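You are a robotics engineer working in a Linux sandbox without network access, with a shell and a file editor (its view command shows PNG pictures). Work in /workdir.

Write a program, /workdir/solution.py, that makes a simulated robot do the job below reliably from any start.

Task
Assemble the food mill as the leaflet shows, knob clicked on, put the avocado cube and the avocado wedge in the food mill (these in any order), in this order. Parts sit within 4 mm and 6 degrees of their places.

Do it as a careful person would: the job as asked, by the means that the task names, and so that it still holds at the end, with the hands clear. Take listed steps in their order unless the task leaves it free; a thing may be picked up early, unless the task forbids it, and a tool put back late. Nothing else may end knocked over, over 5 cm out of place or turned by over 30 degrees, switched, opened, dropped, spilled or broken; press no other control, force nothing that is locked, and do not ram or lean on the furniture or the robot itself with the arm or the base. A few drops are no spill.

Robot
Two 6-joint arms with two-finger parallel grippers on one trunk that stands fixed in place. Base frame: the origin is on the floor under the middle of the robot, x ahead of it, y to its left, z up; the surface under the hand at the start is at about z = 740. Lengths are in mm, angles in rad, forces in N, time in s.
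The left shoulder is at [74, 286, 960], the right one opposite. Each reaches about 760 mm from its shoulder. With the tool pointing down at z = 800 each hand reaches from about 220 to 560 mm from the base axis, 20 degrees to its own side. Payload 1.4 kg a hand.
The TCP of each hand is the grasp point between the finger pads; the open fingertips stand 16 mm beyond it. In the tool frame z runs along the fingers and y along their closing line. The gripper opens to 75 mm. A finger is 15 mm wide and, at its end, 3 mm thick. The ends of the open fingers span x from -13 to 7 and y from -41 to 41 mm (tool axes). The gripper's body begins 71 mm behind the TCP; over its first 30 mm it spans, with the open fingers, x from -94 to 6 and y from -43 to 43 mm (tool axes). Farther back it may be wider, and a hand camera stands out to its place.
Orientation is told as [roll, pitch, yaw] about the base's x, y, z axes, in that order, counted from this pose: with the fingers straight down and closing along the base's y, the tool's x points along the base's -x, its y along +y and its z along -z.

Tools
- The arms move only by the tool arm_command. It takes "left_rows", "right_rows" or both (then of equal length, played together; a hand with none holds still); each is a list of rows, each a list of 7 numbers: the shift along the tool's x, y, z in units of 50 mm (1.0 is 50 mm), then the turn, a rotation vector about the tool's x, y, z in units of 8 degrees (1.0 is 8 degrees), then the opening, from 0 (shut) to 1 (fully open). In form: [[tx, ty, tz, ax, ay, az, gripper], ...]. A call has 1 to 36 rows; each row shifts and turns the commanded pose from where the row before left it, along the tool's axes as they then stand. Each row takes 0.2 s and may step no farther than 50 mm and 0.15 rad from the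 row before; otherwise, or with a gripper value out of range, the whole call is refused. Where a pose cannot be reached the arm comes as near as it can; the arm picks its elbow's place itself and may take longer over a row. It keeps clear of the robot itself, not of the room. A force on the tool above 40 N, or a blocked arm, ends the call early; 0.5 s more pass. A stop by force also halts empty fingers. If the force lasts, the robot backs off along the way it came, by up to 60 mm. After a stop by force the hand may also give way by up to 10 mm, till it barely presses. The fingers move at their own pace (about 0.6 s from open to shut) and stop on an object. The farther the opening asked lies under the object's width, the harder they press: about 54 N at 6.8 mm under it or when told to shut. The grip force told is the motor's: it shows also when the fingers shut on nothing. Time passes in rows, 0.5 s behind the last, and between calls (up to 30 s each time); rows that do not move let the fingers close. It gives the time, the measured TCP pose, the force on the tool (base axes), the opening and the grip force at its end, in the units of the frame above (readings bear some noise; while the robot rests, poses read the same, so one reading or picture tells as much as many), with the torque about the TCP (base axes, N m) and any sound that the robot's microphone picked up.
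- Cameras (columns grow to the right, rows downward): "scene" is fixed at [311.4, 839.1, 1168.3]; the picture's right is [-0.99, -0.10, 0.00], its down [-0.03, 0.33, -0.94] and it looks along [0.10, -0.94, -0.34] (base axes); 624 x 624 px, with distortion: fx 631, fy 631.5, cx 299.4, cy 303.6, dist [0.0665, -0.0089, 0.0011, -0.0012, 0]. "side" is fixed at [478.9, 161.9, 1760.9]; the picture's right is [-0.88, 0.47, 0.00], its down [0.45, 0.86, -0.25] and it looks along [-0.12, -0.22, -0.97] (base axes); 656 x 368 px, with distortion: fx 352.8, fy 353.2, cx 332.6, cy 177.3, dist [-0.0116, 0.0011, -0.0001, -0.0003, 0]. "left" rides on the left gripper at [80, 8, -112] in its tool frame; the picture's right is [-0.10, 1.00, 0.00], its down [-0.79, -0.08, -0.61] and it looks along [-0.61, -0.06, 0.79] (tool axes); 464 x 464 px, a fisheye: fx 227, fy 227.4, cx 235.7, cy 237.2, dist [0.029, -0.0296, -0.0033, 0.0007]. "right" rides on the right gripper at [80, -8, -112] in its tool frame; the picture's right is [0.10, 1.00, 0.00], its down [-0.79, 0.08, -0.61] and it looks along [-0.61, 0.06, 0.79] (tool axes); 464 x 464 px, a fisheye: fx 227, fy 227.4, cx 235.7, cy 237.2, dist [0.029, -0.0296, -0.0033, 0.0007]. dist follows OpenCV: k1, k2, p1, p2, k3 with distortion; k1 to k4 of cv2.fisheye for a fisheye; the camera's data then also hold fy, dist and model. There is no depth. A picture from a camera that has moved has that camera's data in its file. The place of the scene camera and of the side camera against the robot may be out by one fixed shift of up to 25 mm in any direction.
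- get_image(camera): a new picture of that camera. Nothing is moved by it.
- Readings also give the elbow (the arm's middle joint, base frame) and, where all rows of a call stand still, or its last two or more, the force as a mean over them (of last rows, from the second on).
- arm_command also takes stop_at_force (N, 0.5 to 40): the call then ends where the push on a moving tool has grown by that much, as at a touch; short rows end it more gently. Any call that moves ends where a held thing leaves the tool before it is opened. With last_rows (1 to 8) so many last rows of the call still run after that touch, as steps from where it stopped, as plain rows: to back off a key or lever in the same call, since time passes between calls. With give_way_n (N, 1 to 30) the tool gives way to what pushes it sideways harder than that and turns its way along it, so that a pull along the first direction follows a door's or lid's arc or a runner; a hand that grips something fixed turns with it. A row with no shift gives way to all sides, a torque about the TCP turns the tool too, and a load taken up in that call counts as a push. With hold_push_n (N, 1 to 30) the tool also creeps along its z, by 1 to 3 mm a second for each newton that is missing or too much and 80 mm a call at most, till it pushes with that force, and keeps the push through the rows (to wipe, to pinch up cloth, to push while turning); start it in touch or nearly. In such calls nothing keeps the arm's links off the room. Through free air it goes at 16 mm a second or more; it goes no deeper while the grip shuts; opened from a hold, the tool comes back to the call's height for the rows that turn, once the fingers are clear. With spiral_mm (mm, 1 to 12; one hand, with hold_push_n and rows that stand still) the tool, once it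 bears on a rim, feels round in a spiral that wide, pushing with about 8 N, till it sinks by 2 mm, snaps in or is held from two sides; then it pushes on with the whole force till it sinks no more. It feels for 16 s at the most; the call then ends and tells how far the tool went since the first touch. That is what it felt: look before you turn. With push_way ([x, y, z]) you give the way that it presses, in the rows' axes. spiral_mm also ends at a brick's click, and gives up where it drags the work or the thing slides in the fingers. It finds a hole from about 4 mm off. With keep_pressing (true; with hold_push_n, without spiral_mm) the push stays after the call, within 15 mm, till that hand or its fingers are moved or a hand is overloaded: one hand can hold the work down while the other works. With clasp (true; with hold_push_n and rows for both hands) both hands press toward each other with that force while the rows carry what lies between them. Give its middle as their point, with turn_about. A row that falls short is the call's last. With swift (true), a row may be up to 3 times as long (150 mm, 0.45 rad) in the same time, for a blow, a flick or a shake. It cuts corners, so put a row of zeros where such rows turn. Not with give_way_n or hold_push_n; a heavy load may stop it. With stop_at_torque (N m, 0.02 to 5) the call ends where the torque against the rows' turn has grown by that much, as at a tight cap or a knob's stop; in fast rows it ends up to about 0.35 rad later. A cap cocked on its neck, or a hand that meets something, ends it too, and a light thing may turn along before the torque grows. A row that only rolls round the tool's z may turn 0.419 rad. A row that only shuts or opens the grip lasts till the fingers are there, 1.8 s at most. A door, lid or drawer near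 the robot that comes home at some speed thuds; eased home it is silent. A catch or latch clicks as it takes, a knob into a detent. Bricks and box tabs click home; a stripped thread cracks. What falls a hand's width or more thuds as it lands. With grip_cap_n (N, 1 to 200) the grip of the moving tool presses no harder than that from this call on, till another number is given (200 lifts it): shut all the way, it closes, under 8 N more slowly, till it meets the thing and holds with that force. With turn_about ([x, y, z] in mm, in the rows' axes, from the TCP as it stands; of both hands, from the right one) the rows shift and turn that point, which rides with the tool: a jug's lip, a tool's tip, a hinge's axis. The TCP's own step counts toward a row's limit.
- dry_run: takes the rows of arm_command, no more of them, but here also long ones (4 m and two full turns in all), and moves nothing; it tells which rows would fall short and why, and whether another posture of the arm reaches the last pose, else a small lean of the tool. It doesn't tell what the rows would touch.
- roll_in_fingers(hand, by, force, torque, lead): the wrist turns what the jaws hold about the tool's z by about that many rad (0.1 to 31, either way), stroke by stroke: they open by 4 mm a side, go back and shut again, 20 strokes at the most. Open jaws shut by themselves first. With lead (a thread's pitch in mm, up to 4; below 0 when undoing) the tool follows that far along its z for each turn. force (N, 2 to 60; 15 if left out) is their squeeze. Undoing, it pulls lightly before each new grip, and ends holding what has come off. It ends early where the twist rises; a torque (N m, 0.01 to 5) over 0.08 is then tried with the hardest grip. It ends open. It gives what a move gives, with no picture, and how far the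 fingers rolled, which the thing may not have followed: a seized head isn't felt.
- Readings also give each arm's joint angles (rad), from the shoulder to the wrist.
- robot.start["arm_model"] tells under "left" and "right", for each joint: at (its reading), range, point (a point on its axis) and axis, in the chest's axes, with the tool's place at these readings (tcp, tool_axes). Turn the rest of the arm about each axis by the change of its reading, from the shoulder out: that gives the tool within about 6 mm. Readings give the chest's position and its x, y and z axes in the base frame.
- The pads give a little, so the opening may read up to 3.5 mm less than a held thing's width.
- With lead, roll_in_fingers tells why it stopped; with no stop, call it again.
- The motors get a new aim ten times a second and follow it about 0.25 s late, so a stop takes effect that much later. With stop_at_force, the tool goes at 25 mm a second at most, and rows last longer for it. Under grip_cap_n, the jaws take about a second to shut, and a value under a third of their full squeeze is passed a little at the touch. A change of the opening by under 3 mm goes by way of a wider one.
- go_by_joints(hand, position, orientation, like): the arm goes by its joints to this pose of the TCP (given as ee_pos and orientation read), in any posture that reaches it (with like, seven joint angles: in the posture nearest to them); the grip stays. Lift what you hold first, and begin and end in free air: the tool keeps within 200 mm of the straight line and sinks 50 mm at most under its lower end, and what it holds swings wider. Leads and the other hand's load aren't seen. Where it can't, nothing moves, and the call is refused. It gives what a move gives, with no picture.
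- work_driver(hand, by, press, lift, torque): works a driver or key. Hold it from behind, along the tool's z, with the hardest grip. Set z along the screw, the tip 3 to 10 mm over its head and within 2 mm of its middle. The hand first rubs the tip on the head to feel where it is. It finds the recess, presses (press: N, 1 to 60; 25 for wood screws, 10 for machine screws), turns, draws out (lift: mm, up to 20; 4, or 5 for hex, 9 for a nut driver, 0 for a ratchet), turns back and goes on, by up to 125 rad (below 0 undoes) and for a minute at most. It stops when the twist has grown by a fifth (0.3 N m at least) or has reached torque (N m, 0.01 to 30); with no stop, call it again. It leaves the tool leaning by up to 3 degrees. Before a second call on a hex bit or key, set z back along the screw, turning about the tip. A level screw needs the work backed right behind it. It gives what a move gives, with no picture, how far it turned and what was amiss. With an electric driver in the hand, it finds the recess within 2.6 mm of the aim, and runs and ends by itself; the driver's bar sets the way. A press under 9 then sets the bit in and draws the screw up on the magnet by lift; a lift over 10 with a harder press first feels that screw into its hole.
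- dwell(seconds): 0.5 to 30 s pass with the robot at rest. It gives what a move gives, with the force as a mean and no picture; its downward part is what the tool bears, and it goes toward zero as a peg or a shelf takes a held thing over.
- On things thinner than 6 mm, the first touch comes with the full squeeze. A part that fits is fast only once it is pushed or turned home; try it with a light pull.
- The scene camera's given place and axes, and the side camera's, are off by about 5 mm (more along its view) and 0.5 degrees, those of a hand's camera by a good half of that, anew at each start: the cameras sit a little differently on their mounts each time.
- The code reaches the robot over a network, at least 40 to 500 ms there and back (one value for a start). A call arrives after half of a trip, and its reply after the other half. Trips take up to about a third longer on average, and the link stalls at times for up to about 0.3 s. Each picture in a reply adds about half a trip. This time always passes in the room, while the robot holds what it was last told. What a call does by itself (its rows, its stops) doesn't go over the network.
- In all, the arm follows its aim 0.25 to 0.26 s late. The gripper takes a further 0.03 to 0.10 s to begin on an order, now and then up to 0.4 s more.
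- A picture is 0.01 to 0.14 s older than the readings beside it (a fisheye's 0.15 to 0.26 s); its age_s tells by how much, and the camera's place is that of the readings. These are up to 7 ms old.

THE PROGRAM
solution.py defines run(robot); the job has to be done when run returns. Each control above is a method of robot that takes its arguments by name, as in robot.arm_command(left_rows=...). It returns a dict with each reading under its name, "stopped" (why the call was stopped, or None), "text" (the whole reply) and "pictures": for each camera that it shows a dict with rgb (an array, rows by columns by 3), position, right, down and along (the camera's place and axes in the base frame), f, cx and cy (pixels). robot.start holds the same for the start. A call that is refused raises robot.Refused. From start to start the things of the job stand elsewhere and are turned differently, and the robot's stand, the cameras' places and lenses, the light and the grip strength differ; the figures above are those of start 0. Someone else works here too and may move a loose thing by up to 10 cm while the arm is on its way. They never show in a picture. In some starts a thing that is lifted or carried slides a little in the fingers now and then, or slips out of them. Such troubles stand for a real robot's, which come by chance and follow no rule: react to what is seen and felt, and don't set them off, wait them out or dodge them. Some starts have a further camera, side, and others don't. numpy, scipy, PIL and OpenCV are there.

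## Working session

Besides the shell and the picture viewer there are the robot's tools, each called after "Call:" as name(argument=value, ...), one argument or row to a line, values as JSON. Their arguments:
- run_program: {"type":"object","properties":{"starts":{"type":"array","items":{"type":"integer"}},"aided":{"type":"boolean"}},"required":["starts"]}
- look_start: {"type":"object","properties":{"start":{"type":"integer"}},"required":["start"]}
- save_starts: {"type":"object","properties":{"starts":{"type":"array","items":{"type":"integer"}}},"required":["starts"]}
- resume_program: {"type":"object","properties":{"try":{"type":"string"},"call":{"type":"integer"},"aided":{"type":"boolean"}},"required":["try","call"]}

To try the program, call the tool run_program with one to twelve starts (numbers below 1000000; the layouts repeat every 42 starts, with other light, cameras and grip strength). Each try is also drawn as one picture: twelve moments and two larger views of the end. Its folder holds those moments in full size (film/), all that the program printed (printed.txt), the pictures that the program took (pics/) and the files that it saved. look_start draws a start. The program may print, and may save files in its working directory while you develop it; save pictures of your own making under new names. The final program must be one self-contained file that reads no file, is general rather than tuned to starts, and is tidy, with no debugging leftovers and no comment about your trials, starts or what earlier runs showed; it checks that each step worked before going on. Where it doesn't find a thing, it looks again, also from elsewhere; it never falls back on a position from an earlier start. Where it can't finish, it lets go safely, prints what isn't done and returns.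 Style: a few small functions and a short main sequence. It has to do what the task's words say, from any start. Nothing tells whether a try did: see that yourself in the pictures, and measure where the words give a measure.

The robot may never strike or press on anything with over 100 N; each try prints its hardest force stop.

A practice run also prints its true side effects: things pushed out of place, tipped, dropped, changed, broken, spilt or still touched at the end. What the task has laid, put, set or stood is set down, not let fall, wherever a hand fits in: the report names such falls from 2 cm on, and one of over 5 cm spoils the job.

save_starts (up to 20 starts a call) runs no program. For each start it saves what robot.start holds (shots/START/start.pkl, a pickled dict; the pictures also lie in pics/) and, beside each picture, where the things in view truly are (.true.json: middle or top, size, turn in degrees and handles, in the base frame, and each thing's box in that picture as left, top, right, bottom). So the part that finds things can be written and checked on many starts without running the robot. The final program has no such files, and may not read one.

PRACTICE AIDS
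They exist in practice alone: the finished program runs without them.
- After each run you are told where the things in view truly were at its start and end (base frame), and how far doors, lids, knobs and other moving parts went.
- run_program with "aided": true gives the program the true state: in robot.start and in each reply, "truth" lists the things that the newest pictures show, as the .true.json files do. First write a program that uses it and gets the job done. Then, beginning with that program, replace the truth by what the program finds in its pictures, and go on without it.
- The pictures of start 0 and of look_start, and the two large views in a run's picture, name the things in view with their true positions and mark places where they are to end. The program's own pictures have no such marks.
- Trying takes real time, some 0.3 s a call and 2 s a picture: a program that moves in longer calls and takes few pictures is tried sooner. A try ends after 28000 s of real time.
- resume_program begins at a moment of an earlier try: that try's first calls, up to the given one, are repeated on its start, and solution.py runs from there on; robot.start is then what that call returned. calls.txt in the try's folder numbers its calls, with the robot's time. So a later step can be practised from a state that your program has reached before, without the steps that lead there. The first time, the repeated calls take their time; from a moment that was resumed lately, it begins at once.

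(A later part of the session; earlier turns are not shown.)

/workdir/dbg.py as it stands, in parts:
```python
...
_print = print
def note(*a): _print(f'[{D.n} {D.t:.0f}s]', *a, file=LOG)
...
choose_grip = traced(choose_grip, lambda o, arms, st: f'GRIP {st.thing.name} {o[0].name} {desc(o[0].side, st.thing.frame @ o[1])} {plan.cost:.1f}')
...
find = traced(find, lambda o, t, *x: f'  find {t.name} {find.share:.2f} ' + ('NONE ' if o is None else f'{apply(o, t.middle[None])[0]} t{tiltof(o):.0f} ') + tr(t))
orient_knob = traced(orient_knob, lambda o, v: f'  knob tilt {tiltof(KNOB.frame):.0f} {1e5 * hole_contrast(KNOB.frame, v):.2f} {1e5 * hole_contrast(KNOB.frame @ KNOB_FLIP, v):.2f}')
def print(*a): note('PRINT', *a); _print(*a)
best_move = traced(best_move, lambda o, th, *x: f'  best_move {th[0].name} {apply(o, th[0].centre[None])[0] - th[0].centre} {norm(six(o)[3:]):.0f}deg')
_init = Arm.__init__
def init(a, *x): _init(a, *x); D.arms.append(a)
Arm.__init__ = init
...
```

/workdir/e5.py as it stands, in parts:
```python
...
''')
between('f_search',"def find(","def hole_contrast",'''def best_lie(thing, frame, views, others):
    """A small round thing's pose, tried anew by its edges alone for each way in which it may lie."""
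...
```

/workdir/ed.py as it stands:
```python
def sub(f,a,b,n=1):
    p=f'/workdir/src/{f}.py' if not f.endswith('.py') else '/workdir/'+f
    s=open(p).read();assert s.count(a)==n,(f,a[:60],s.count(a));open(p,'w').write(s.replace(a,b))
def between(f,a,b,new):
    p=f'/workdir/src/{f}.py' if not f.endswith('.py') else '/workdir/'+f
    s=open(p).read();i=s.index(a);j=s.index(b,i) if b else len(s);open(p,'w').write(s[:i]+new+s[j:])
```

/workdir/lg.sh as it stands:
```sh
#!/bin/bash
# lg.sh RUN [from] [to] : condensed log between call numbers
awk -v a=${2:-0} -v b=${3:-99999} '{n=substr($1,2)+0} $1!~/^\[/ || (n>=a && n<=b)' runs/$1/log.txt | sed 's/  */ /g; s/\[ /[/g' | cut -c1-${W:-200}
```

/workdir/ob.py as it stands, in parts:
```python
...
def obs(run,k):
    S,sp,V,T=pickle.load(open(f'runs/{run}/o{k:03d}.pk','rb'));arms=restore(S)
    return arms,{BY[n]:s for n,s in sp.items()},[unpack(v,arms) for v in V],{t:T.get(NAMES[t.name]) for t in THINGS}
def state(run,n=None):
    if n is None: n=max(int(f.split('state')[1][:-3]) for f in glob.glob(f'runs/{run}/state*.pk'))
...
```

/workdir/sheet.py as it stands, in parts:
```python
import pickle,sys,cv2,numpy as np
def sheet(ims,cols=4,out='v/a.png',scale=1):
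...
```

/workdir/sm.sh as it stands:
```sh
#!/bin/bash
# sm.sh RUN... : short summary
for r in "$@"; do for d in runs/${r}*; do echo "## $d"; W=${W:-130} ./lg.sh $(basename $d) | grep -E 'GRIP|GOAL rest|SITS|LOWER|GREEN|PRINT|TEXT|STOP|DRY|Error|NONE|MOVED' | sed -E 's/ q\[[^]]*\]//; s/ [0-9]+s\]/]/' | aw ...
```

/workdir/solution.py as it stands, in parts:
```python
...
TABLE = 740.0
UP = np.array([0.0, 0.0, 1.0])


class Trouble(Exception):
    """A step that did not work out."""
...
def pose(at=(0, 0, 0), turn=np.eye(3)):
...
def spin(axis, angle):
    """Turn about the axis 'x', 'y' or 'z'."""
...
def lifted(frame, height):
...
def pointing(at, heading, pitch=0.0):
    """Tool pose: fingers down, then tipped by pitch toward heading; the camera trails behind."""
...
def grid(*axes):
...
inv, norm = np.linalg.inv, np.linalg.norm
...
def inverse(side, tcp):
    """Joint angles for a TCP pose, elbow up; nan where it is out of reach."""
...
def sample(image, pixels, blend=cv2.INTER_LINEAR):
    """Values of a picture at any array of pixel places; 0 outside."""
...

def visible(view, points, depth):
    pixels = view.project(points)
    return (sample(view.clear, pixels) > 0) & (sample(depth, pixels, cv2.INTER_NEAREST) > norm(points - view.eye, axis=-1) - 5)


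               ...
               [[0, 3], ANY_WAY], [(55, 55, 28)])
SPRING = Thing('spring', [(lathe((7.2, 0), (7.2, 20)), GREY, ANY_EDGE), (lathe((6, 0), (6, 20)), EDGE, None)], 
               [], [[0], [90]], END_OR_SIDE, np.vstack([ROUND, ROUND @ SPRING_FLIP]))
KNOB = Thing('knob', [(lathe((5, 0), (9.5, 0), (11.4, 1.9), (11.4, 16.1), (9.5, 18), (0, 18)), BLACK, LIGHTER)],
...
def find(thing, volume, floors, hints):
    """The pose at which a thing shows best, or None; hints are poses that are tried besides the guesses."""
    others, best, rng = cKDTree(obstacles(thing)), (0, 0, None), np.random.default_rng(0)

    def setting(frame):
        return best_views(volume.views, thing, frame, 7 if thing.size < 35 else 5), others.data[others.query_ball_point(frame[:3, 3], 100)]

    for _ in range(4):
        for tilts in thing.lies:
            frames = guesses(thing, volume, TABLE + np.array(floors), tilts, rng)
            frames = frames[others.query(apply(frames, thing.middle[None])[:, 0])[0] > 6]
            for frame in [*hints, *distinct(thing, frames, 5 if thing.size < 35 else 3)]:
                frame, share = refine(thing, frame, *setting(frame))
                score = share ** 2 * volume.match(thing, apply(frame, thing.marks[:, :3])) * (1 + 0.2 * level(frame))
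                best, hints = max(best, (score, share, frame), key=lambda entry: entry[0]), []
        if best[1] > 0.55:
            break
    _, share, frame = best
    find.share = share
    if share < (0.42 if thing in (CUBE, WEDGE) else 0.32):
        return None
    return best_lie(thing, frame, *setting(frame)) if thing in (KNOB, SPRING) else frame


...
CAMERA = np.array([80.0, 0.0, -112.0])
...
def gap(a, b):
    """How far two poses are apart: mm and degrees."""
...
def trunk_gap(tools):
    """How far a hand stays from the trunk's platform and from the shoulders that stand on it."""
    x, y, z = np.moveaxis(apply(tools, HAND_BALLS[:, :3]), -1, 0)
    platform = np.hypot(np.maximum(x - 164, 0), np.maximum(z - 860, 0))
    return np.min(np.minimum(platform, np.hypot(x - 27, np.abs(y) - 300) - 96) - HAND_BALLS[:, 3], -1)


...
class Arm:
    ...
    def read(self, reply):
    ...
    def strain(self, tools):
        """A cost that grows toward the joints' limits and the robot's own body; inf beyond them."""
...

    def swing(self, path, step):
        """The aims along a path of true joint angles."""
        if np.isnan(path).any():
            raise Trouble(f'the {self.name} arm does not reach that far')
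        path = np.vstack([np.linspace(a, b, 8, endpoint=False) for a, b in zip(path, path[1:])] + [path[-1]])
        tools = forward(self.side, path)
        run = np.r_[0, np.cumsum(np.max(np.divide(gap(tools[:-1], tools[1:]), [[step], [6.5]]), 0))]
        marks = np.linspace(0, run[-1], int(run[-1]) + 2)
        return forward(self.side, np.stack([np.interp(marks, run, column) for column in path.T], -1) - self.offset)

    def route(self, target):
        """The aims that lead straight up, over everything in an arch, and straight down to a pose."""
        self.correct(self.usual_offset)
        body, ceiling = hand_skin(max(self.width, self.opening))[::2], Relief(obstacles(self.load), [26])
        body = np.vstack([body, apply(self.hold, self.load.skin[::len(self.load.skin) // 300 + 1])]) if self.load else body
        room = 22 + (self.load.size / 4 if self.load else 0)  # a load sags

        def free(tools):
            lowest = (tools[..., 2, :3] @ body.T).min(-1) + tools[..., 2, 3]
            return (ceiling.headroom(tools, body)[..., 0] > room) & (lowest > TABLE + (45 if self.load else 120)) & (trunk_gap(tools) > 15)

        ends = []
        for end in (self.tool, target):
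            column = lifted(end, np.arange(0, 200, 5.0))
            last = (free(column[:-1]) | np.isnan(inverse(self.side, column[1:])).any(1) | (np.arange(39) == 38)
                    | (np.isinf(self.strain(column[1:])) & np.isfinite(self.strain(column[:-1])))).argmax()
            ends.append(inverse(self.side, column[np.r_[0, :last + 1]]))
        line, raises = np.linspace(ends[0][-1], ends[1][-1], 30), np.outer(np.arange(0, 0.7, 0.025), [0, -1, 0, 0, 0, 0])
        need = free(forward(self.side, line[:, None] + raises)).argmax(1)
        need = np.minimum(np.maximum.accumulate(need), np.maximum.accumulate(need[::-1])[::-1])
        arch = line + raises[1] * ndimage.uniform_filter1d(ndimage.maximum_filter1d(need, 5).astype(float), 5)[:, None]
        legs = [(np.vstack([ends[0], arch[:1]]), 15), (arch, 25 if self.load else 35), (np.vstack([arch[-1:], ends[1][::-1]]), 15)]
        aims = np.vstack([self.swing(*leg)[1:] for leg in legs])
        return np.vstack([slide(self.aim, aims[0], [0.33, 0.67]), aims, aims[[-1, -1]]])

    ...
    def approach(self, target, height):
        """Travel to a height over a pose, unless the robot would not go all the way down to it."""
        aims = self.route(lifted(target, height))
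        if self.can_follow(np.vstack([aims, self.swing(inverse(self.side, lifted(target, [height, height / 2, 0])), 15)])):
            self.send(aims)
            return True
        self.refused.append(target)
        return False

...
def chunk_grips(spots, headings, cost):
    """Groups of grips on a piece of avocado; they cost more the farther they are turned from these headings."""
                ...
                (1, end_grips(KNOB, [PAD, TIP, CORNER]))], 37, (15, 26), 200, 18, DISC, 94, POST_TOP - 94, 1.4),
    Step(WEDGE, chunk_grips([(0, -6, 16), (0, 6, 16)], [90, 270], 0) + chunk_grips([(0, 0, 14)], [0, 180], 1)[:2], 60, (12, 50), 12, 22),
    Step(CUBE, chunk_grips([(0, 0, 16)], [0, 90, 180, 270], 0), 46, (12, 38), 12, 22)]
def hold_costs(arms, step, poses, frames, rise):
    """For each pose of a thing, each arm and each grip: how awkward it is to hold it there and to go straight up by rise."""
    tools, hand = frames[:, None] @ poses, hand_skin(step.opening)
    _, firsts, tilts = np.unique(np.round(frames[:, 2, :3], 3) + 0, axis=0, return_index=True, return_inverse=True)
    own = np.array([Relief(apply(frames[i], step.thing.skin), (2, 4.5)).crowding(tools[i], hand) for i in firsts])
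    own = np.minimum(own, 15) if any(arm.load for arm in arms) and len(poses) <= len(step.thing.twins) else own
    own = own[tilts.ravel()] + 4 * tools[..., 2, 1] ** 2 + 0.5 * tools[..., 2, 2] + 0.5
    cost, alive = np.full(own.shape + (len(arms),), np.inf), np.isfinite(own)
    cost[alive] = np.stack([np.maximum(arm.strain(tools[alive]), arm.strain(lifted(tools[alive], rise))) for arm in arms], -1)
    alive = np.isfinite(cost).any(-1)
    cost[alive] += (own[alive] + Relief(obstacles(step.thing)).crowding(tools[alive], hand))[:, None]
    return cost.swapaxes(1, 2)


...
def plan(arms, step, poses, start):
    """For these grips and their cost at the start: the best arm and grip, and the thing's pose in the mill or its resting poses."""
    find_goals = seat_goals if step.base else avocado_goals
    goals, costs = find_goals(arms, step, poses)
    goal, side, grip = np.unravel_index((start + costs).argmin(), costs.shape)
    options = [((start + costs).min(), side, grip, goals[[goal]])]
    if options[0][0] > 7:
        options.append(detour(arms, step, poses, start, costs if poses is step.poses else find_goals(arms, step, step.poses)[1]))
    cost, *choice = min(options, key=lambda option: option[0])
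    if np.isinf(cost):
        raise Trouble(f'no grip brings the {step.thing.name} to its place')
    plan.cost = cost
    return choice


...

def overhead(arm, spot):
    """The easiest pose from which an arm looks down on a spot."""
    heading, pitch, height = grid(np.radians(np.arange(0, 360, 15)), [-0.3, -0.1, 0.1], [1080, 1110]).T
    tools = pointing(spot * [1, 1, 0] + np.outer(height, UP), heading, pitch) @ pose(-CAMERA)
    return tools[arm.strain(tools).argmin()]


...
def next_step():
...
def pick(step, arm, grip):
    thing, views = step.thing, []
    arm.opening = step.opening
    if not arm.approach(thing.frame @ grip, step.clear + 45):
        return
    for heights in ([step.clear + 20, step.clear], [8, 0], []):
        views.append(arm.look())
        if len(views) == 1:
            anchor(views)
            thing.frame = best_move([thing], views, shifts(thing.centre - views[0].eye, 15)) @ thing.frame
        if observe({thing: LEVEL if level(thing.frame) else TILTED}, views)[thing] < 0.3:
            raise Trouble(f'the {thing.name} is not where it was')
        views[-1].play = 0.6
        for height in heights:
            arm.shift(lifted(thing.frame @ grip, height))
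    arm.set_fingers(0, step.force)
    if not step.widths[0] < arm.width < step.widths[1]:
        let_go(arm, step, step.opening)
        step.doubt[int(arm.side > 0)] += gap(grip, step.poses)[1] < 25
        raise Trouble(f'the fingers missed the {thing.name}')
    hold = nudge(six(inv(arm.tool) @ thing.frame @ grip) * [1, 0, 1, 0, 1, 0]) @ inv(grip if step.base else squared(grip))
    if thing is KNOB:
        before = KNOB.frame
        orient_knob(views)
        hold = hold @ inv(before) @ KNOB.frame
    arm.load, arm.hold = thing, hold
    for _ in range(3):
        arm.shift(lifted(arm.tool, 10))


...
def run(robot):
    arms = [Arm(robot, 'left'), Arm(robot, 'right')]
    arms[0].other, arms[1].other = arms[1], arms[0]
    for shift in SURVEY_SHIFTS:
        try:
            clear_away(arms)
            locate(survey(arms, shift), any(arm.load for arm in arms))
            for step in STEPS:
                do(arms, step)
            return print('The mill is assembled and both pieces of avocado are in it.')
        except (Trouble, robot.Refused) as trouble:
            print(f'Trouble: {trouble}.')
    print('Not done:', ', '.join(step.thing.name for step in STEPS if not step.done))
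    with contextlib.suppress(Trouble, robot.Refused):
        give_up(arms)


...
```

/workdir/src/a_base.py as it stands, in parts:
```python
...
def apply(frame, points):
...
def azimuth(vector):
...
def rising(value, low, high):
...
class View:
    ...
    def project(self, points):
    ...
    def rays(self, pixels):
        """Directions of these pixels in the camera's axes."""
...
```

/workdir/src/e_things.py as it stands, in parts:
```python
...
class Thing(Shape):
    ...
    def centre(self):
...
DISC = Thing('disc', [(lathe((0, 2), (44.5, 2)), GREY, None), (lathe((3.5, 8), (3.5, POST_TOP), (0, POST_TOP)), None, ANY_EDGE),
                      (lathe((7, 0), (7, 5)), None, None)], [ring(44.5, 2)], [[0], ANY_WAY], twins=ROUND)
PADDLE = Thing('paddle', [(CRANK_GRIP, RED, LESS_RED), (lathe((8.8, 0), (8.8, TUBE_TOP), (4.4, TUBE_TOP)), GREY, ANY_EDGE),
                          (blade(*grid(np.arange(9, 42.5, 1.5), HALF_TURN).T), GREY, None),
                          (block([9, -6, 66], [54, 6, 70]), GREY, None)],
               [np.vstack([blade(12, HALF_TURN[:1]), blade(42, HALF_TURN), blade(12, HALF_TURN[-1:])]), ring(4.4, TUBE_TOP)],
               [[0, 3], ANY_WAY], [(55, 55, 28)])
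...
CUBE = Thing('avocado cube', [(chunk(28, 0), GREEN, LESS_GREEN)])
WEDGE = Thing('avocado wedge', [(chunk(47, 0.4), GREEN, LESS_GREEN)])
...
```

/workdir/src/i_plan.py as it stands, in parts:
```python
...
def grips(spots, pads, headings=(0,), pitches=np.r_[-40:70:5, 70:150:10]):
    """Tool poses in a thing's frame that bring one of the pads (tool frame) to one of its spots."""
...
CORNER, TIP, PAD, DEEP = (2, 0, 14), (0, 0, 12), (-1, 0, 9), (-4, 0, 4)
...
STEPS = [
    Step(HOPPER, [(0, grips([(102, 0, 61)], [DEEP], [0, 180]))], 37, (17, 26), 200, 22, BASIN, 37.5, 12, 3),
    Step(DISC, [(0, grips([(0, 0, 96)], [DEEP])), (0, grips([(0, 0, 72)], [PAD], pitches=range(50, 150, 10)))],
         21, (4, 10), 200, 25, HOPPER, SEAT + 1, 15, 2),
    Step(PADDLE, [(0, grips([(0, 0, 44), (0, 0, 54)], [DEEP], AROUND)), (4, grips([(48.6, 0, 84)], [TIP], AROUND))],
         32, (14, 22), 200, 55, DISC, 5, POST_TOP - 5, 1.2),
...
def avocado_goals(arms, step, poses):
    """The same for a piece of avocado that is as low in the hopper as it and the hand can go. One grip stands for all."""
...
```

```bash
cd /workdir && cat dev.py ed.py && cat > t32.py <<'E'
from ob import *
import time
for run,n in [('029_start27',298),('029_start11',263),('029_start23',322),('029_start25',352)]:
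    arms=state(run,n);step=STEPS[5]
    print(run,DISC.frame[:3,3],'crank',np.degrees(azimuth(PADDLE.frame[:3,0])))
    for spot,head,w in [((0,0,16),90,24),((0,6,16),90,24),((0,-6,16),90,24),((0,-12,16),90,24),((0,12,16),90,24),((0,0,14),0,47)]:
        row=[]
        for p in (-30,-10,10,30,50):
            g=grips([spot],[PAD],[head],[p])
            for a in arms: a.width=w;a.load=WEDGE
            t=time.time();goals,costs=avocado_goals(arms,step,g);s=costs.min((1,2)).argmin()
            tool=goals[s]@g[0]
            row.append(f'{p}: z{apply(goals[s],WEDGE.middle[None])[0][2]-DISC.frame[2,3]-14:.0f} c{costs.min():.1f} p{np.degrees(np.arctan2(-tool[2,0],-tool[2,2])):.0f}')
        print(spot,head,' | '.join(row),f'{time.time()-t:.1f}s')
E
export OMP_NUM_THREADS=1 OPENBLAS_NUM_THREADS=1; python3 t32.py
```

```text
import glob,pickle,json,time,sys
for f in sorted(glob.glob('/workdir/src/*.py')): exec(compile(open(f).read(),f,'exec'))
from sheet import sheet,lab
np.set_printoptions(precision=2,suppress=True,linewidth=200)
def picframe(p):
    return pose(p['position'],Rotation.from_matrix(np.array([p['right'],p['down'],p['along']]).T).as_matrix())
def readframe(r,h): return pose(r[h+'_ee_pos'],Rotation.from_euler('xyz',r[h+'_orientation']).as_matrix())@spin('y',np.pi)
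def draw(view,items,size=464,pad=12,g=1,centre=None,r=None,text=''):
    D=depth_picture(view,np.vstack([np.zeros((0,3))]+[apply(f,s.skin) for s,f in items if isinstance(s,Shape)]))
    P=[apply(f,s.outline(view,f,2.0)[:,:3] if isinstance(s,Shape) else s) for s,f in items]
    P=[view.project(p[visible(view,p,D)] if isinstance(s,Shape) else p) for p,(s,f) in zip(P,items)]
    A=np.vstack(P) if sum(map(len,P)) else np.array([[0,0],[464,464.]])
    c=(A.min(0)+A.max(0))/2 if centre is None else np.array(centre,float);r=r or min(232,(A.max(0)-A.min(0)).max()/2+pad);k=size/2/r
    M=np.array([[k,0,size/2-k*c[0]],[0,k,size/2-k*c[1]]])
    im=cv2.warpAffine((255*(view.rgb/255.)**g).astype(np.uint8),M,(size,size),flags=cv2.INTER_CUBIC)
    for p,col in zip(P,[(0,255,0),(0,80,255),(255,0,255),(0,255,255),(255,255,0),(255,0,0),(255,255,255)]*3):
        for u in p@M[:,:2].T+M[:,2]: cv2.circle(im,(int(u[0]*4),int(u[1]*4)),3,col,-1,cv2.LINE_AA,2)
    return lab(im,text)
def sub(f,a,b,n=1):
    p=f'/workdir/src/{f}.py' if not f.endswith('.py') else '/workdir/'+f
    s=open(p).read();assert s.count(a)==n,(f,a[:60],s.count(a));open(p,'w').write(s.replace(a,b))
def between(f,a,b,new):
    p=f'/workdir/src/{f}.py' if not f.endswith('.py') else '/workdir/'+f
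    s=open(p).read();i=s.index(a);j=s.index(b,i) if b else len(s);open(p,'w').write(s[:i]+new+s[j:])
029_start27 [544.83 -14.76 779.82] crank 56.96651699860831
(0, 0, 16) 90 -30: z21 c1.5 p28 | -10: z27 c2.7 p42 | 10: z27 c3.0 p44 | 30: z26 c2.8 p43 | 50: z21 c1.9 p33 2.4s
(0, 6, 16) 90 -30: z17 c1.6 p33 | -10: z24 c3.1 p44 | 10: z27 c3.7 p46 | 30: z30 c4.0 p52 | 50: z25 c2.4 p34 2.1s
(0, -6, 16) 90 -30: z28 c2.2 p27 | -10: z31 c2.8 p36 | 10: z29 c2.8 p40 | 30: z27 c2.8 p41 | 50: z22 c2.3 p39 1.8s
(0, -12, 16) 90 -30: z39 c2.9 p31 | -10: z40 c3.4 p46 | 10: z34 c3.1 p42 | 30: z30 c3.1 p44 | 50: z22 c2.6 p37 2.1s
(0, 12, 16) 90 -30: z13 c2.0 p37 | -10: z20 c3.4 p48 | 10: z28 c4.8 p52 | 30: z35 c4.8 p29 | 50: z24 c1.8 p28 2.2s
(0, 0, 14) 0 -30: z19 c1.2 p25 | -10: z19 c1.2 p27 | 10: z14 c0.8 p25 | 30: z15 c0.7 p26 | 50: z17 c0.9 p26 2.3s
029_start11 [435.64 -57.15 779.33] crank 12.600276928161934
(0, 0, 16) 90 -30: z23 c1.9 p31 | -10: z27 c3.2 p6 | 10: z30 c3.5 p41 | 30: z29 c3.4 p39 | 50: z22 c2.1 p33 2.6s
(0, 6, 16) 90 -30: z20 c2.3 p35 | -10: z27 c3.6 p49 | 10: z31 c4.3 p41 | 30: z29 c3.2 p9 | 50: z24 c1.6 p13 2.8s
(0, -6, 16) 90 -30: z29 c2.1 p28 | -10: z33 c3.2 p35 | 10: z31 c3.2 p39 | 30: z27 c2.9 p41 | 50: z21 c2.2 p33 2.8s
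(0, -12, 16) 90 -30: z29 c3.0 p1 | -10: z42 c3.9 p41 | 10: z38 c3.9 p43 | 30: z35 c4.2 p43 | 50: z29 c3.8 p43 2.9s
(0, 12, 16) 90 -30: z18 c2.9 p40 | -10: z23 c4.0 p51 | 10: z37 c5.1 p9 | 30: z35 c4.9 p34 | 50: z30 c2.6 p27 2.8s
(0, 0, 14) 0 -30: z21 c1.3 p18 | -10: z19 c1.0 p24 | 10: z17 c0.8 p25 | 30: z18 c0.9 p22 | 50: z19 c1.0 p22 3.1s
029_start23 [388.68 -95.84 782.26] crank -10.078142723889394
(0, 0, 16) 90 -30: z20 c1.5 p3 | -10: z25 c2.8 p1 | 10: z28 c3.1 p42 | 30: z29 c3.5 p48 | 50: z23 c2.3 p33 3.0s
(0, 6, 16) 90 -30: z18 c1.8 p36 | -10: z24 c2.7 p7 | 10: z27 c3.0 p2 | 30: z36 c4.2 p-5 | 50: z26 c2.2 p24 3.1s
(0, -6, 16) 90 -30: z23 c1.6 p1 | -10: z34 c3.2 p42 | 10: z31 c3.3 p40 | 30: z28 c3.1 p41 | 50: z21 c2.2 p30 3.1s
(0, -12, 16) 90 -30: z27 c2.0 p-2 | -10: z32 c3.4 p8 | 10: z38 c3.8 p45 | 30: z31 c3.5 p43 | 50: z22 c2.8 p28 3.1s
(0, 12, 16) 90 -30: z15 c2.3 p42 | -10: z22 c3.7 p50 | 10: z34 c4.3 p-4 | 30: z43 c4.7 p-11 | 50: z30 c2.8 p30 3.2s
(0, 0, 14) 0 -30: z19 c0.9 p21 | -10: z18 c0.8 p19 | 10: z15 c0.2 p23 | 30: z15 c0.2 p23 | 50: z16 c0.5 p23 3.4s
029_start25 [440.36  91.5  781.68] crank 61.06850025427829
(0, 0, 16) 90 -30: z22 c1.6 p31 | -10: z27 c2.7 p40 | 10: z27 c3.0 p42 | 30: z28 c3.3 p45 | 50: z22 c2.0 p31 2.9s
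(0, 6, 16) 90 -30: z19 c2.1 p36 | -10: z23 c2.5 p0 | 10: z27 c3.0 p4 | 30: z29 c2.9 p0 | 50: z25 c2.2 p29 2.8s
(0, -6, 16) 90 -30: z22 c1.8 p2 | -10: z28 c3.0 p2 | 10: z30 c3.0 p42 | 30: z26 c2.8 p36 | 50: z20 c2.0 p31 2.9s
(0, -12, 16) 90 -30: z25 c1.8 p-0 | -10: z33 c3.6 p10 | 10: z38 c3.7 p46 | 30: z29 c3.3 p38 | 50: z21 c2.8 p28 2.9s
(0, 12, 16) 90 -30: z16 c2.6 p39 | -10: z23 c2.7 p2 | 10: z29 c3.1 p1 | 30: z33 c3.1 p4 | 50: z27 c2.3 p29 3.0s
(0, 0, 14) 0 -30: z20 c1.1 p21 | -10: z19 c0.9 p19 | 10: z14 c0.1 p25 | 30: z15 c0.3 p23 | 50: z15 c0.4 p25 2.9s
```

```bash
cd /workdir && ./sm.sh 029_start25; ./lg.sh 029_start25 45 130 | grep -v find | cut -c1-230 | head -70
```

```text
## runs/029_start25

[44] GRIP hopper left h90 p20 0.6 [61] DRY right hand would fall short: row 16, 17, 18, 19, 20, 21, 22, 23, 24 (row 16: the arm would meet the other arm; short [62] DRY right hand would fall short: row 17, 18, 19, 20, 21, 22, 23, 24, 25, 26 (row 17: the arm would meet the other arm; s [63] DRY right hand would fall short: row 18, 19, 20, 21, 22, 23, 24, 25, 26 (row 18: the arm would meet the other arm; short [64] DRY right hand would fall short: row 16, 17, 18, 19, 20, 21, 22, 23, 24, 25, 26, 27, 28, 29, 30, 31 (row 16: the arm wou [82] LOWER 1.7 [87] SITS False [0. 0. 2.] 
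[89] PRINT Trouble: the hopper is not in its place. [133] find basin 0.14 NONE T[435. 90. 776.] y26 t0 
[133] GRIP hopper left h-90 p25 0.3 [168] LOWER 0.1 [173] SITS True [0. 0. -0.2] 
[177] GRIP disc left h-11 p15 0.1 [210] LOWER 0.7 [215] SITS True [1. -0.1 -1. ] 
[219] GRIP paddle right h90 p-6 4.2 [259] LOWER -1.5 [264] SITS True [-0.3 0.9 -0.9] 
[268] GRIP spring left h-92 p15 0.5 [302] LOWER -1.5 [307] SITS True [1.5 1.4 -1.4] 
[311] GRIP knob right h-21 p35 0.2 [342] TEXT heard: snap [344] LOWER 0.5 
[352] GRIP avocado wedge left h-57 p-0 2.3 [389] LOWER -2.8 [390] MOVED avocado wedge [7. -8. -23.] [396] GREEN True [419.8 73.5 801.4] T[413. 72. 805.] y66 t10 
[398] GRIP avocado cube left h6 p-10 2.7 
[401] PRINT Trouble: the avocado cube is not where it was. 
[445] GRIP avocado cube left h7 p-20 2.8 [482] LOWER -3.4 [483] MOVED avocado wedge [2. -8. 1.] [489] GREEN True [415.7 100.6 800.6] T[408. 110. 798.] y55 t90 
[491] PRINT The mill is assembled and both pieces of avocado are in it. 
[46 127s] approach True left [445.2 389.1 804. ] off [-0.2 1.1 2.9] trunk 218
[47 127s] best_move hopper [-0.4 1.4 0.4] 0deg
[47 127s] o1 hopper moved [-0.1 -1.5 0.6] drift tilt0.1 z741.6 hop0.75(692) T[438. 328. 774.] y91 t0
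[48 130s] shift [1.2 -0.4 -1.1] z845.9 lag[-0.3 0.4 2.1] F[-1.4 0.1 0.8] w36.8
[49 132s] shift [1.2 0.2 -0. ] z827.0 lag[0.8 0.5 2.1] F[-0. 0.2 0.8] w36.8
[50 132s] o2 hopper moved [0.1 0.1 0.2] drift [0.1 0. 0. ] tilt0.1 z741.8 hop0.76(694)/0.65(857) T[438. 328. 774.] y91 t0
[51 134s] shift [0.7 -0.1 0.2] z813.5 lag[0.5 -0.2 2.7] F[-0.1 -0. 1. ] w36.8
[52 135s] shift [0.6 0.5 0. ] z805.3 lag[1.1 0.3 2.8] F[0.4 -0.1 0.7] w36.8
[53 135s] o3 hopper moved [-0.1 0.5 0. ] drift [-0.1 0.5 -0. ] [-0.1 0.5 0. ] tilt0.2 z741.8 hop0.76(696)/0.65(857)/0.66(891) T[438. 328. 774.] y91 t0
[54 138s] fingers 21.5 57.1N
[55 140s] shift [-2.4 -0.4 -9.3] z805.2 lag[-1.5 -0.2 -7.3] F[-0.1 -0. -3. ] w21.5
[56 141s] shift [-4.5 -0.7 -1.6] z813.6 lag[-5.9 -0.9 -8.8] F[0.7 -0. -3.3] w21.5
[57 142s] shift [1. 0.5 0. ] z823.6 lag[-4.8 -0.4 -8.8] F[-1.1 0.4 -3. ] w21.5
[57 142s] GOAL mill [441.6 91.2 777.5] h-90 p20 q[0.6 0.8 1.2 0.9 1.3 -0.9] 0.2
[60 152s] approach True left [441.6 -5.6 840. ] off [-0.9 1.8 -4.5] trunk 217
[61 152s] DRY right hand would fall short: row 16, 17, 18, 19, 20, 21, 22, 23, 24 (row 16: the arm would meet the other arm; short by 
[62 152s] DRY right hand would fall short: row 17, 18, 19, 20, 21, 22, 23, 24, 25, 26 (row 17: the arm would meet the other arm; short
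[63 152s] DRY right hand would fall short: row 18, 19, 20, 21, 22, 23, 24, 25, 26 (row 18: the arm would meet the other arm; short by 
[64 152s] DRY right hand would fall short: row 16, 17, 18, 19, 20, 21, 22, 23, 24, 25, 26, 27, 28, 29, 30, 31 (row 16: the arm would m
[64 152s] WATCHER [292.9 -400.2 998.5] q[-0.4 -0.1 1.9 1.2 1.5 -0.1] room 265
[66 152s] best_move basin [0. 0. 0.] 0deg
[66 152s] best_move hopper [-0. -0.2 -0.5] 1deg
[66 152s] o4 hopper moved [-0.3 0.3 0.1] drift [-0.4 0.9 0.7] [0.4 -0.3 -0.1] tilt2.0 rel[-3. 1.9 84.5] hop0.66(828)/0.53(37) bas0.00(0)/0.50(48) T[434. 55. 856.] y-89 t1
[67 160s] shift [-3.9 1. -6.8] z914.6 lag[-4.1 1.1 -10. ] F[4.1 -2.7 -1. ] w21.5
[68 161s] shift [-0.3 0.6 0.8] z911.3 lag[-4.3 1.5 -9.3] F[2.7 -1.9 -1.1] w21.5
[70 161s] o5 hopper moved [0.2 0.8 -0.6] drift [0.1 0.8 -0.6] [0. 0. 0.] tilt14.8 rel[1.2 -12. 84.2] hop0.67(829)/0.34(24) bas0.38(56)/0.44(60) T[436. 50. 866.] y-90 t16
[71 163s] shift [-0.3 1.4 -0.2] z904.2 lag[-3.7 2.1 -9.1] F[2.6 -1.4 -1.2] w21.5
[72 164s] shift [-0.2 0.2 3.4] z903.8 lag[-3.9 2.4 -5.7] F[-1.1 0.7 -2. ] w21.5
[74 164s] o6 hopper moved [-0.1 -0.6 0.6] drift [-0.1 -0.6 0.6] [0. -0. 0.] tilt15.3 rel[0.8 -14.5 77.7] hop0.69(819)/0.39(35) bas0.41(40)/0.42(60) T[436. 49. 859.] y-89 t16
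[75 166s] shift [-1. 0.3 1.1] z891.4 lag[-4. 1.8 -4. ] F[1.3 -0.8 -0.5] w21.5
[76 168s] shift [-0.7 0.7 2.4] z886.8 lag[-4.8 2.6 -1.6] F[-2.2 0.8 0.1] w21.5
[77 169s] shift [1.9 0.3 2.2] z877.5 lag[-2.9 2.9 0.5] F[-4.2 2.4 -0.6] w21.5
[78 170s] shift [0.6 -1.2 2. ] z863.2 lag[-2.3 1.6 2.4] F[-5. 2.4 0.3] w21.5
[79 172s] shift [0.4 -1.1 2.8] z849.7 lag[-2. 0.3 5. ] F[-4.1 2.1 0.9] w21.5
[80 173s] shift [0.6 -0.3 3.5] z842.6 lag[-1.3 -0.2 8.4] F[-1.7 1.1 2. ] w21.5
[82 173s] o7 hopper moved [0.2 0.3 1. ] drift [-0.1 0.2 0.1] [0. -0. -0.] tilt0.6 rel[1.4 1.5 39.2] hop0.53(819)/0.47(42) bas0.00(0)/0.32(19) T[436. 53. 812.] y-90 t1
[82 173s] LOWER 1.7
[83 176s] fingers 33.8 0.0N
[84 178s] shift [0.5 -0.4 -7.1] z841.2 lag[-2.1 0.1 -5. ] F[0.1 0.1 -1.1] w33.8
[85 179s] shift [0.8 -0.4 -0.6] z872.7 lag[-1.3 -0.4 -5.6] F[-1.9 1.1 -1.2] w33.8
[87 179s] o8 hopper moved [-0.8 0.8 -0.8] drift [-0.8 0.6 1.6] [0. -0. -0.] tilt2.6 rel[-0.3 3.2 39.5] hop0.58(809)/0.55(75) bas0.00(0)/0.35(26) T[436. 53. 810.] y-90 t0
[87 179s] SITS False [0. 0. 2.]
[89 184s] fingers 75.1 0.1N
[89 184s] PRINT Trouble: the hopper is not in its place.
[92 190s] fingers 75.1 0.1N
[96 199s] fingers 74.3 0.0N
[115 239s] fingers 74.3 0.1N
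```

```bash
cd /workdir && ./lg.sh 029_start25 398 458 | grep -v 'shift' | cut -c1-230 | head -40; grep -n 'find avocado' runs/029_start25/log.txt; cat sh.py
```

```text
[398 776s] fingers 74.7 0.2N
[398 776s] ==== DO avocado cube
[398 776s] GRIP avocado cube left h6 p-10 q[1.1 1. 1.3 0.9 1.4 1.2] 2.7
[400 786s] approach True left [191.2 -120.7 767.2] off [1.3 -3. 6. ] trunk 14
[401 786s] best_move avocado cube [1.5 1.5 0.4] 0deg
[401 786s] o55 avocado cube moved [-1.1 0.7 -0.2] drift tilt0.0 z742.3 avo0.29(73) T[186. -122. 756.] y22 t0
[401 786s] PRINT Trouble: the avocado cube is not where it was.
[404 792s] fingers 74.5 0.0N
[408 802s] fingers 74.6 0.0N
[427 842s] fingers 74.6 0.0N
[445 881s] fingers 74.5 0.0N
[445 881s] find hopper 0.52 [476.9 103.7 810.2] t0 T[471. 103. 810.] y21 t0
[445 881s] find dish 0.68 [216. -107.6 742.7] t0 T[212. -109. 744.] y28 t0
[445 881s] find board 0.60 [356. -120.1 760.9] t0 T[350. -122. 757.] y-90 t0
[445 881s] find avocado cube 0.74 [190.6 -120.6 754.7] t0 T[186. -122. 756.] y22 t0
[445 881s] knob tilt 0 0.00 -0.50
[445 881s] ==== DO avocado cube
[445 881s] GRIP avocado cube left h7 p-20 q[1.1 1.1 1.2 1. 1.2 1.2] 2.8
[447 917s] approach True left [192.7 -120.4 767.8] off [2.8 -0.2 3.5] trunk 14
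[448 917s] best_move avocado cube [0. 0. 0.] 0deg
[448 917s] o56 avocado cube moved [-0.1 0.7 -0.6] drift tilt0.0 z742.4 avo0.67(73) T[186. -122. 756.] y22 t0
[451 922s] o57 avocado cube moved [0.1 0. -1.1] drift [-0.1 0. 0. ] tilt0.0 z741.3 avo0.67(72)/0.57(92) T[186. -122. 756.] y22 t0
[454 925s] o58 avocado cube moved [0.4 0.4 0.2] drift [0.1 0.2 0. ] [0.3 0.4 0.1] tilt0.0 z741.5 avo0.66(73)/0.56(92)/0.16(108) T[186. -122. 756.] y22 t0
[455 929s] fingers 31.4 10.9N
[458 933s] GOAL mill [423.8 102.4 808.6] h-31 p26 q[0.5 0.4 2. 0.3 1.6 -0. ] 1.2
11:[44 93s]   find avocado wedge 0.80 [242.3 -93.8 754.1] t0 T[238. -95. 756.] y34 t0
12:[44 93s]   find avocado cube 0.78 [ 190.9 -120.6  754.6] t0 T[ 186. -122.  756.] y22 t0
72:[133 279s]   find avocado wedge 0.80 [242.1 -94.2 753.9] t0 T[238. -95. 756.] y34 t0
73:[133 279s]   find avocado cube 0.79 [ 190.6 -120.8  753.8] t0 T[ 186. -122.  756.] y22 t0
344:[445 881s]   find avocado cube 0.74 [ 190.6 -120.6  754.7] t0 T[ 186. -122.  756.] y22 t0
import sys,cv2,numpy as np
from sheet import sheet
run=sys.argv[1];idx=eval(sys.argv[2]);cols=int(sys.argv[3]) if len(sys.argv)>3 else 2;sc=float(sys.argv[4]) if len(sys.argv)>4 else 1
sheet([cv2.imread(f'runs/{run}/o{i:03d}.jpg')[...,::-1] for i in idx],cols,scale=sc)
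```

```bash
cd /workdir && python3 sh.py 029_start25 [55,56,57,58] 2 0.8
```

```text
(no output)
```

View /workdir/v/a.png

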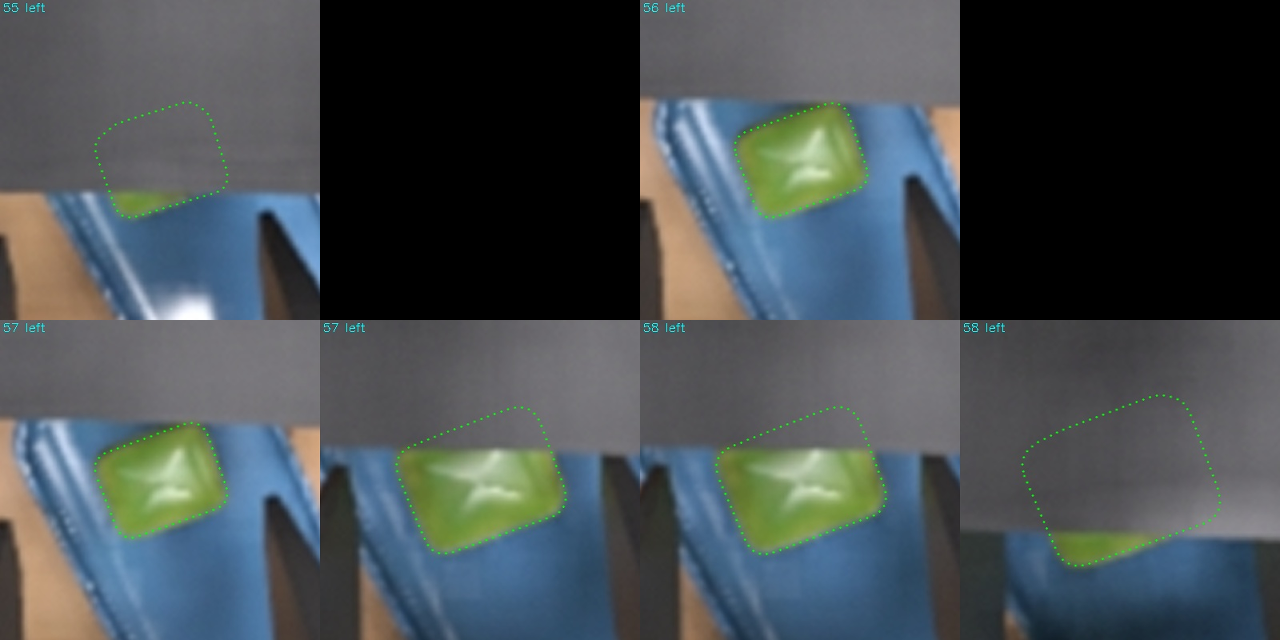

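```bash
cd /workdir && cat > t33.py <<'E'
from ob import *
A=[];ims=[]
for k in (55,56,57,58):
    arms,sp,V,T=obs('029_start25',k);v=V[-1];ims.append(v.rgb)
    c=v.project(CUBE.centre[None])[0];col=int(c[0])+8
    prof=v.rgb[:,col].astype(float);sat=np.abs(prof[:,2]-prof[:,0])+np.abs(prof[:,1]-prof[:,2])
    r=int(c[1])-60
    while sat[r]<25: r+=1
    d=v.frame[:3,:3]@v.rays(np.array([[col,r-.5]]))[0]
    print(k,v.eye,r,d);n=np.array([d[2],-d[0]]);A.append([*n,n@v.eye[[0,2]]])
A=np.array(A);s=np.linalg.lstsq(A[:,:2],A[:,2],rcond=None);print(s[0],A[:,:2]@s[0]-A[:,2])
sheet(ims,4,scale=0.7)
E
python3 t33.py
```

```text
55 [ 132.82 -117.59  960.32] 203 [ 0.33  0.03 -0.95]
56 [ 157.3  -113.88  965.86] 185 [ 0.09 -0.   -1.  ]
57 [ 154.81 -113.15  919.01] 208 [ 0.18 -0.01 -0.98]
58 [ 154.46 -113.32  894.99] 242 [ 0.32 -0.01 -0.95]
[165.98 862.15] [ 0.66  0.44 -0.69 -0.4 ]
```

View /workdir/v/a.png

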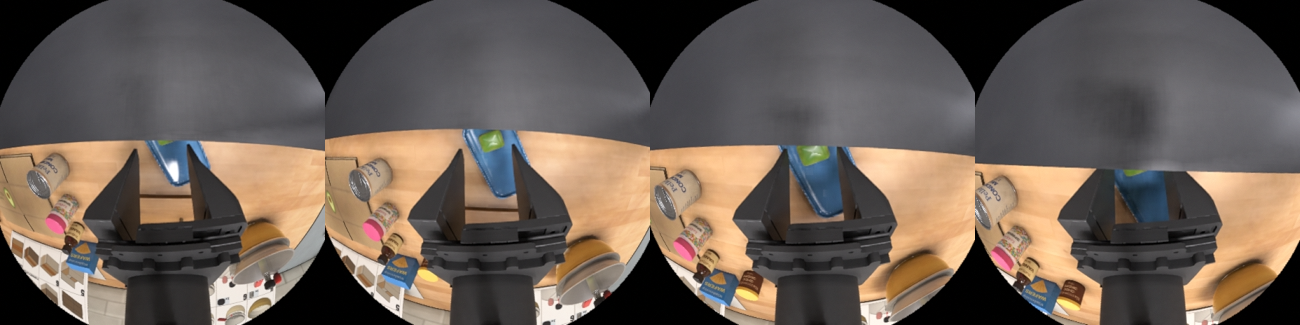

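```bash
cd /workdir && cp -r src src_old6 && cat > x5.py <<'E'
from ed import *
sub('b_edges','''def visible(view, points, depth):
    pixels = view.project(points)
    return (sample(view.clear, pixels) > 0) & (sample(depth, pixels, cv2.INTER_NEAREST) > norm(points - view.eye, axis=-1) - 5)
''','''def past_trunk(eyes, points):
    """Whether these lines of sight pass in front of the edge of the trunk's platform."""
    eyes, points = eyes - PLATFORM_EDGE, points - PLATFORM_EDGE
    return (eyes[..., 0] - 4) * np.maximum(-points[..., 2], 0) + (points[..., 0] - 4) * np.maximum(eyes[..., 2], 0) >= 0


def visible(view, points, depth):
    pixels = view.project(points)
    in_front = sample(depth, pixels, cv2.INTER_NEAREST) > norm(points - view.eye, axis=-1) - 5
    return (sample(view.clear, pixels) > 0) & in_front & past_trunk(view.eye, points)
''')
sub('a_base','''UP = np.array([0.0, 0.0, 1.0])
''','''PLATFORM_EDGE = np.array([164.0, 0.0, 860.0])
UP = np.array([0.0, 0.0, 1.0])
''')
sub('h_arm','np.hypot(np.maximum(x - 164, 0), np.maximum(z - 860, 0))','np.hypot(np.maximum(x - PLATFORM_EDGE[0], 0), np.maximum(z - PLATFORM_EDGE[2], 0))')
sub('i_plan','''    own = own[tilts.ravel()] + 4 * tools[..., 2, 1] ** 2 + 0.5 * tools[..., 2, 2] + 0.5
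''','''    blind = ~past_trunk(apply(tools, CAMERA[None])[..., 0, :], tools[..., :3, 3] - 20 * UP)
    own = own[tilts.ravel()] + 4 * tools[..., 2, 1] ** 2 + 0.5 * tools[..., 2, 2] + 0.5 + 3 * blind
''')
sub('i_plan','chunk_grips([(0, -6, 16), (0, 6, 16)], [90, 270], 0) + chunk_grips([(0, 0, 14)], [0, 180], 1)[:2]','chunk_grips([(0, 0, 13)], [0, 180], 0)[:2] + chunk_grips([(0, -6, 16), (0, 6, 16)], [90, 270], 3)')
between('i_plan','def overhead',None,'''def overhead(arm, spot):
    """The easiest pose from which an arm looks down on a spot."""
    heading, pitch, back = grid(np.radians(np.arange(0, 360, 15)), [-0.3, -0.1, 0.1, 0.3], range(0, 150, 25)).T
    tools = pointing(np.r_[spot[:2], 1090] - back[:, None] * spin('z', heading)[:, :3, 0], heading, pitch) @ pose(-CAMERA)
    return tools[(arm.strain(tools) + back / 50).argmin()]
''')
sub('i_plan','    plan.cost = cost\n','    plan.cost = cost  # dev\n')
sub('f_search','    find.share = share\n','    find.share = share  # dev\n')
sub('e_things','EDGE, None)], \n','EDGE, None)],\n')
sub('h_arm','''        if np.isnan(path).any():
            raise Trouble(f'the {self.name} arm does not reach that far')
''','')
sub('h_arm','''    def swing(self, path, step):''','''    def joints(self, tools):
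        path = inverse(self.side, tools)
        if np.isnan(path).any():
            raise Trouble(f'the {self.name} arm does not reach that far')
        return path

    def swing(self, path, step):''')
sub('h_arm','ends.append(inverse(self.side, column[np.r_[0, :last + 1]]))','ends.append(self.joints(column[np.r_[0, :last + 1]]))')
sub('h_arm','self.swing(inverse(self.side, lifted(target, [height, height / 2, 0])), 15)','self.swing(self.joints(lifted(target, [height, height / 2, 0])), 15)')
sub('k_steps','''        step.doubt[int(arm.side > 0)] += gap(grip, step.poses)[1] < 25
''','')
sub('k_steps','''        return
    for heights in ([step.clear + 20''','''        return
    step.doubt[int(arm.side > 0)] += gap(grip, step.poses)[1] < 25
    for heights in ([step.clear + 20''')
sub('k_steps','''    arms[0].other, arms[1].other = arms[1], arms[0]
''','''    arms[0].other, arms[1].other = arms[1], arms[0]
    mishaps = Trouble, robot.Refused, ValueError, IndexError, cv2.error
''')
sub('k_steps','except (Trouble, robot.Refused) as','except mishaps as')
sub('k_steps','contextlib.suppress(Trouble, robot.Refused)','contextlib.suppress(*mishaps)')
sub('dbg.py',"def print(*a): note('PRINT', *a); _print(*a)","def print(*a):\n    import sys; e = sys.exc_info()[1]\n    note('PRINT', *a); _print(*a)\n    if e is not None and not isinstance(e, Trouble): note(traceback.format_exc())")
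E
python3 x5.py && cat > build.py <<'E'
import glob,sys
s='\n\n'.join(open(f).read().rstrip()+'\n' for f in sorted(glob.glob('/workdir/src/*.py')))
if len(sys.argv)==1: s=''.join(l for l in s.splitlines(True) if not l.rstrip().endswith('# dev'))
for f in sys.argv[1:]: s+='\n\n'+open(f).read()
open('/workdir/solution.py','w').write(s);print(len(s.splitlines()),'lines')
E
cat > t34.py <<'E'
from ob import *
def desc(side, tool): return f"h{np.degrees(azimuth(-tool[:3, 0])):.0f} p{np.degrees(np.arctan2(-tool[2, 0], -tool[2, 2])):.0f}"
for f in sorted(glob.glob('runs/029*')):
    run=f[5:]
    for n in sorted(int(x.split('state')[1][:-3]) for x in glob.glob(f+'/state*.pk')):
        arms=state(run,n)
        if all(s.done for s in STEPS) or next_step().base: continue
        step=next_step();arm,g=choose_grip(arms,step);c=plan.cost
        i=np.argmin([norm(g-p) for p in step.poses])
        o=overhead(arm,DISC.frame[:3,3])
        print(run,step.thing.name,arm.name,desc(0,step.thing.frame@g),desc(0,g),f'{c:.1f}',step.doubt[0,i],'over',arm.strain(o[None]),apply(o,CAMERA[None])[0]-DISC.frame[:3,3],desc(0,o))
E
export OMP_NUM_THREADS=1 OPENBLAS_NUM_THREADS=1; python3 t34.py
```

```text
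029_start11 avocado wedge right h94 p-10 h-0 p-10 0.7 0.0 over [1.76] [  0.     0.   310.67] h150 p-17
029_start11 avocado cube right h-7 p0 h-90 p0 0.8 0.0 over [1.76] [  0.     0.   310.66] h150 p-17
029_start23 avocado wedge right h-77 p-0 h-0 p0 1.8 0.0 over [1.26] [  0.     0.   307.74] h-75 p-17
029_start23 avocado cube right h2 p10 h-90 p10 1.3 0.0 over [1.26] [  0.     0.   307.78] h-75 p-17
029_start25 avocado wedge right h33 p-10 h-0 p-10 0.0 0.0 over [inf] [  0.     0.   308.32] h-0 p-17
029_start25 avocado cube right h6 p-30 h165 p-30 2.9 0.75 over [inf] [  0.    0.  308.3] h-0 p-17
029_start25 avocado cube right h7 p-30 h165 p-30 3.0 0.75 over [inf] [  0.     0.   309.02] h-0 p-17
029_start27 avocado wedge right h68 p0 h180 p0 0.4 0.0 over [inf] [  0.     0.   310.18] h-0 p-17
029_start27 avocado wedge right h9 p27 h75 p-10 4.5 3.75 over [inf] [  0.     0.   310.13] h-0 p-17
029_start29 avocado wedge left h-88 p10 h-0 p10 2.7 0.0 over [1.19] [ -0.     0.   307.15] h-150 p-17
029_start29 avocado cube right h-11 p-10 h90 p-10 0.4 0.0 over [2.11] [  0.     0.   307.14] h-75 p-17
029_start6 avocado wedge left h-58 p-10 h-165 p-10 1.1 0.75 over [1.06] [  0.    -0.   308.49] h75 p-17
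029_start6 avocado cube left h-56 p-20 h30 p-20 5.2 3.0 over [1.06] [  0.     0.   308.51] h75 p-17
```

```bash
cd /workdir && cat > x5.py <<'E'
from ed import *
between('i_plan','def overhead',None,'''def overhead(arm, spot):
    """The easiest pose from which an arm looks down on a spot."""
    heading, pitch, back, height = grid(np.radians(np.arange(0, 360, 15)), np.arange(-0.3, 0.7, 0.1), range(0, 150, 20), range(1000, 1120, 20)).T
    eyes = np.outer(height, UP) + spot * [1, 1, 0] - back[:, None] * spin('z', heading)[:, :3, 0]
    tools = pointing(eyes, heading, pitch) @ pose(-CAMERA)
    slant = np.arctan2(back, height - spot[2])
    cost = arm.strain(tools) + 8 * slant + 20 * rising(pitch - slant, 0, 0.4) + 20 * rising(tools[:, 2, 3], 960, 920)
    return tools[cost.argmin()]
''')
E
python3 x5.py; cat > t35.py <<'E'
from ob import *
def desc(side, tool): return f"h{np.degrees(azimuth(-tool[:3, 0])):.0f} p{np.degrees(np.arctan2(-tool[2, 0], -tool[2, 2])):.0f}"
arms=state('029_start11',263)
for x in (300,400,500,580):
    for y in (-300,-150,0,150,250):
        s=np.array([x,y,800.]);o=overhead(arms[1],s);print(x,y,arms[1].strain(o[None]),apply(o,CAMERA[None])[0]-s,o[2,3].round(),desc(0,o))
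E
export OMP_NUM_THREADS=1 OPENBLAS_NUM_THREADS=1; python3 t35.py
```

```text
300 -300 [0.8] [  0.   0. 280.] 968.0 h75 p0
300 -150 [0.88] [  0.   0. 280.] 961.0 h-60 p-6
300 0 [1.36] [  0.   0. 300.] 969.0 h165 p-17
300 150 [3.78] [  0.   0. 300.] 969.0 h-60 p-17
300 250 [inf] [  0.   0. 200.] 869.0 h-0 p-17
400 -300 [1.19] [  0.   0. 280.] 961.0 h-105 p-6
400 -150 [1.28] [  0.   0. 300.] 969.0 h-90 p-17
400 0 [2.05] [  0.   0. 300.] 969.0 h165 p-17
400 150 [1.55] [ -70.   -121.24  220.  ] 960.0 h60 p29
400 250 [inf] [  0.   0. 200.] 869.0 h-0 p-17
500 -300 [1.88] [  0.   0. 300.] 969.0 h120 p-17
500 -150 [2.2] [  0.   0. 300.] 969.0 h-105 p-17
500 0 [0.31] [-121.24  -70.    240.  ] 980.0 h30 p29
500 150 [inf] [  0.   0. 200.] 869.0 h-0 p-17
500 250 [inf] [  0.   0. 200.] 869.0 h-0 p-17
580 -300 [0.22] [-120.    0.  220.] 960.0 h-0 p29
580 -150 [0.24] [-135.23  -36.23  220.  ] 960.0 h15 p29
580 0 [inf] [  0.   0. 200.] 869.0 h-0 p-17
580 150 [inf] [  0.   0. 200.] 869.0 h-0 p-17
580 250 [inf] [  0.   0. 200.] 869.0 h-0 p-17
```

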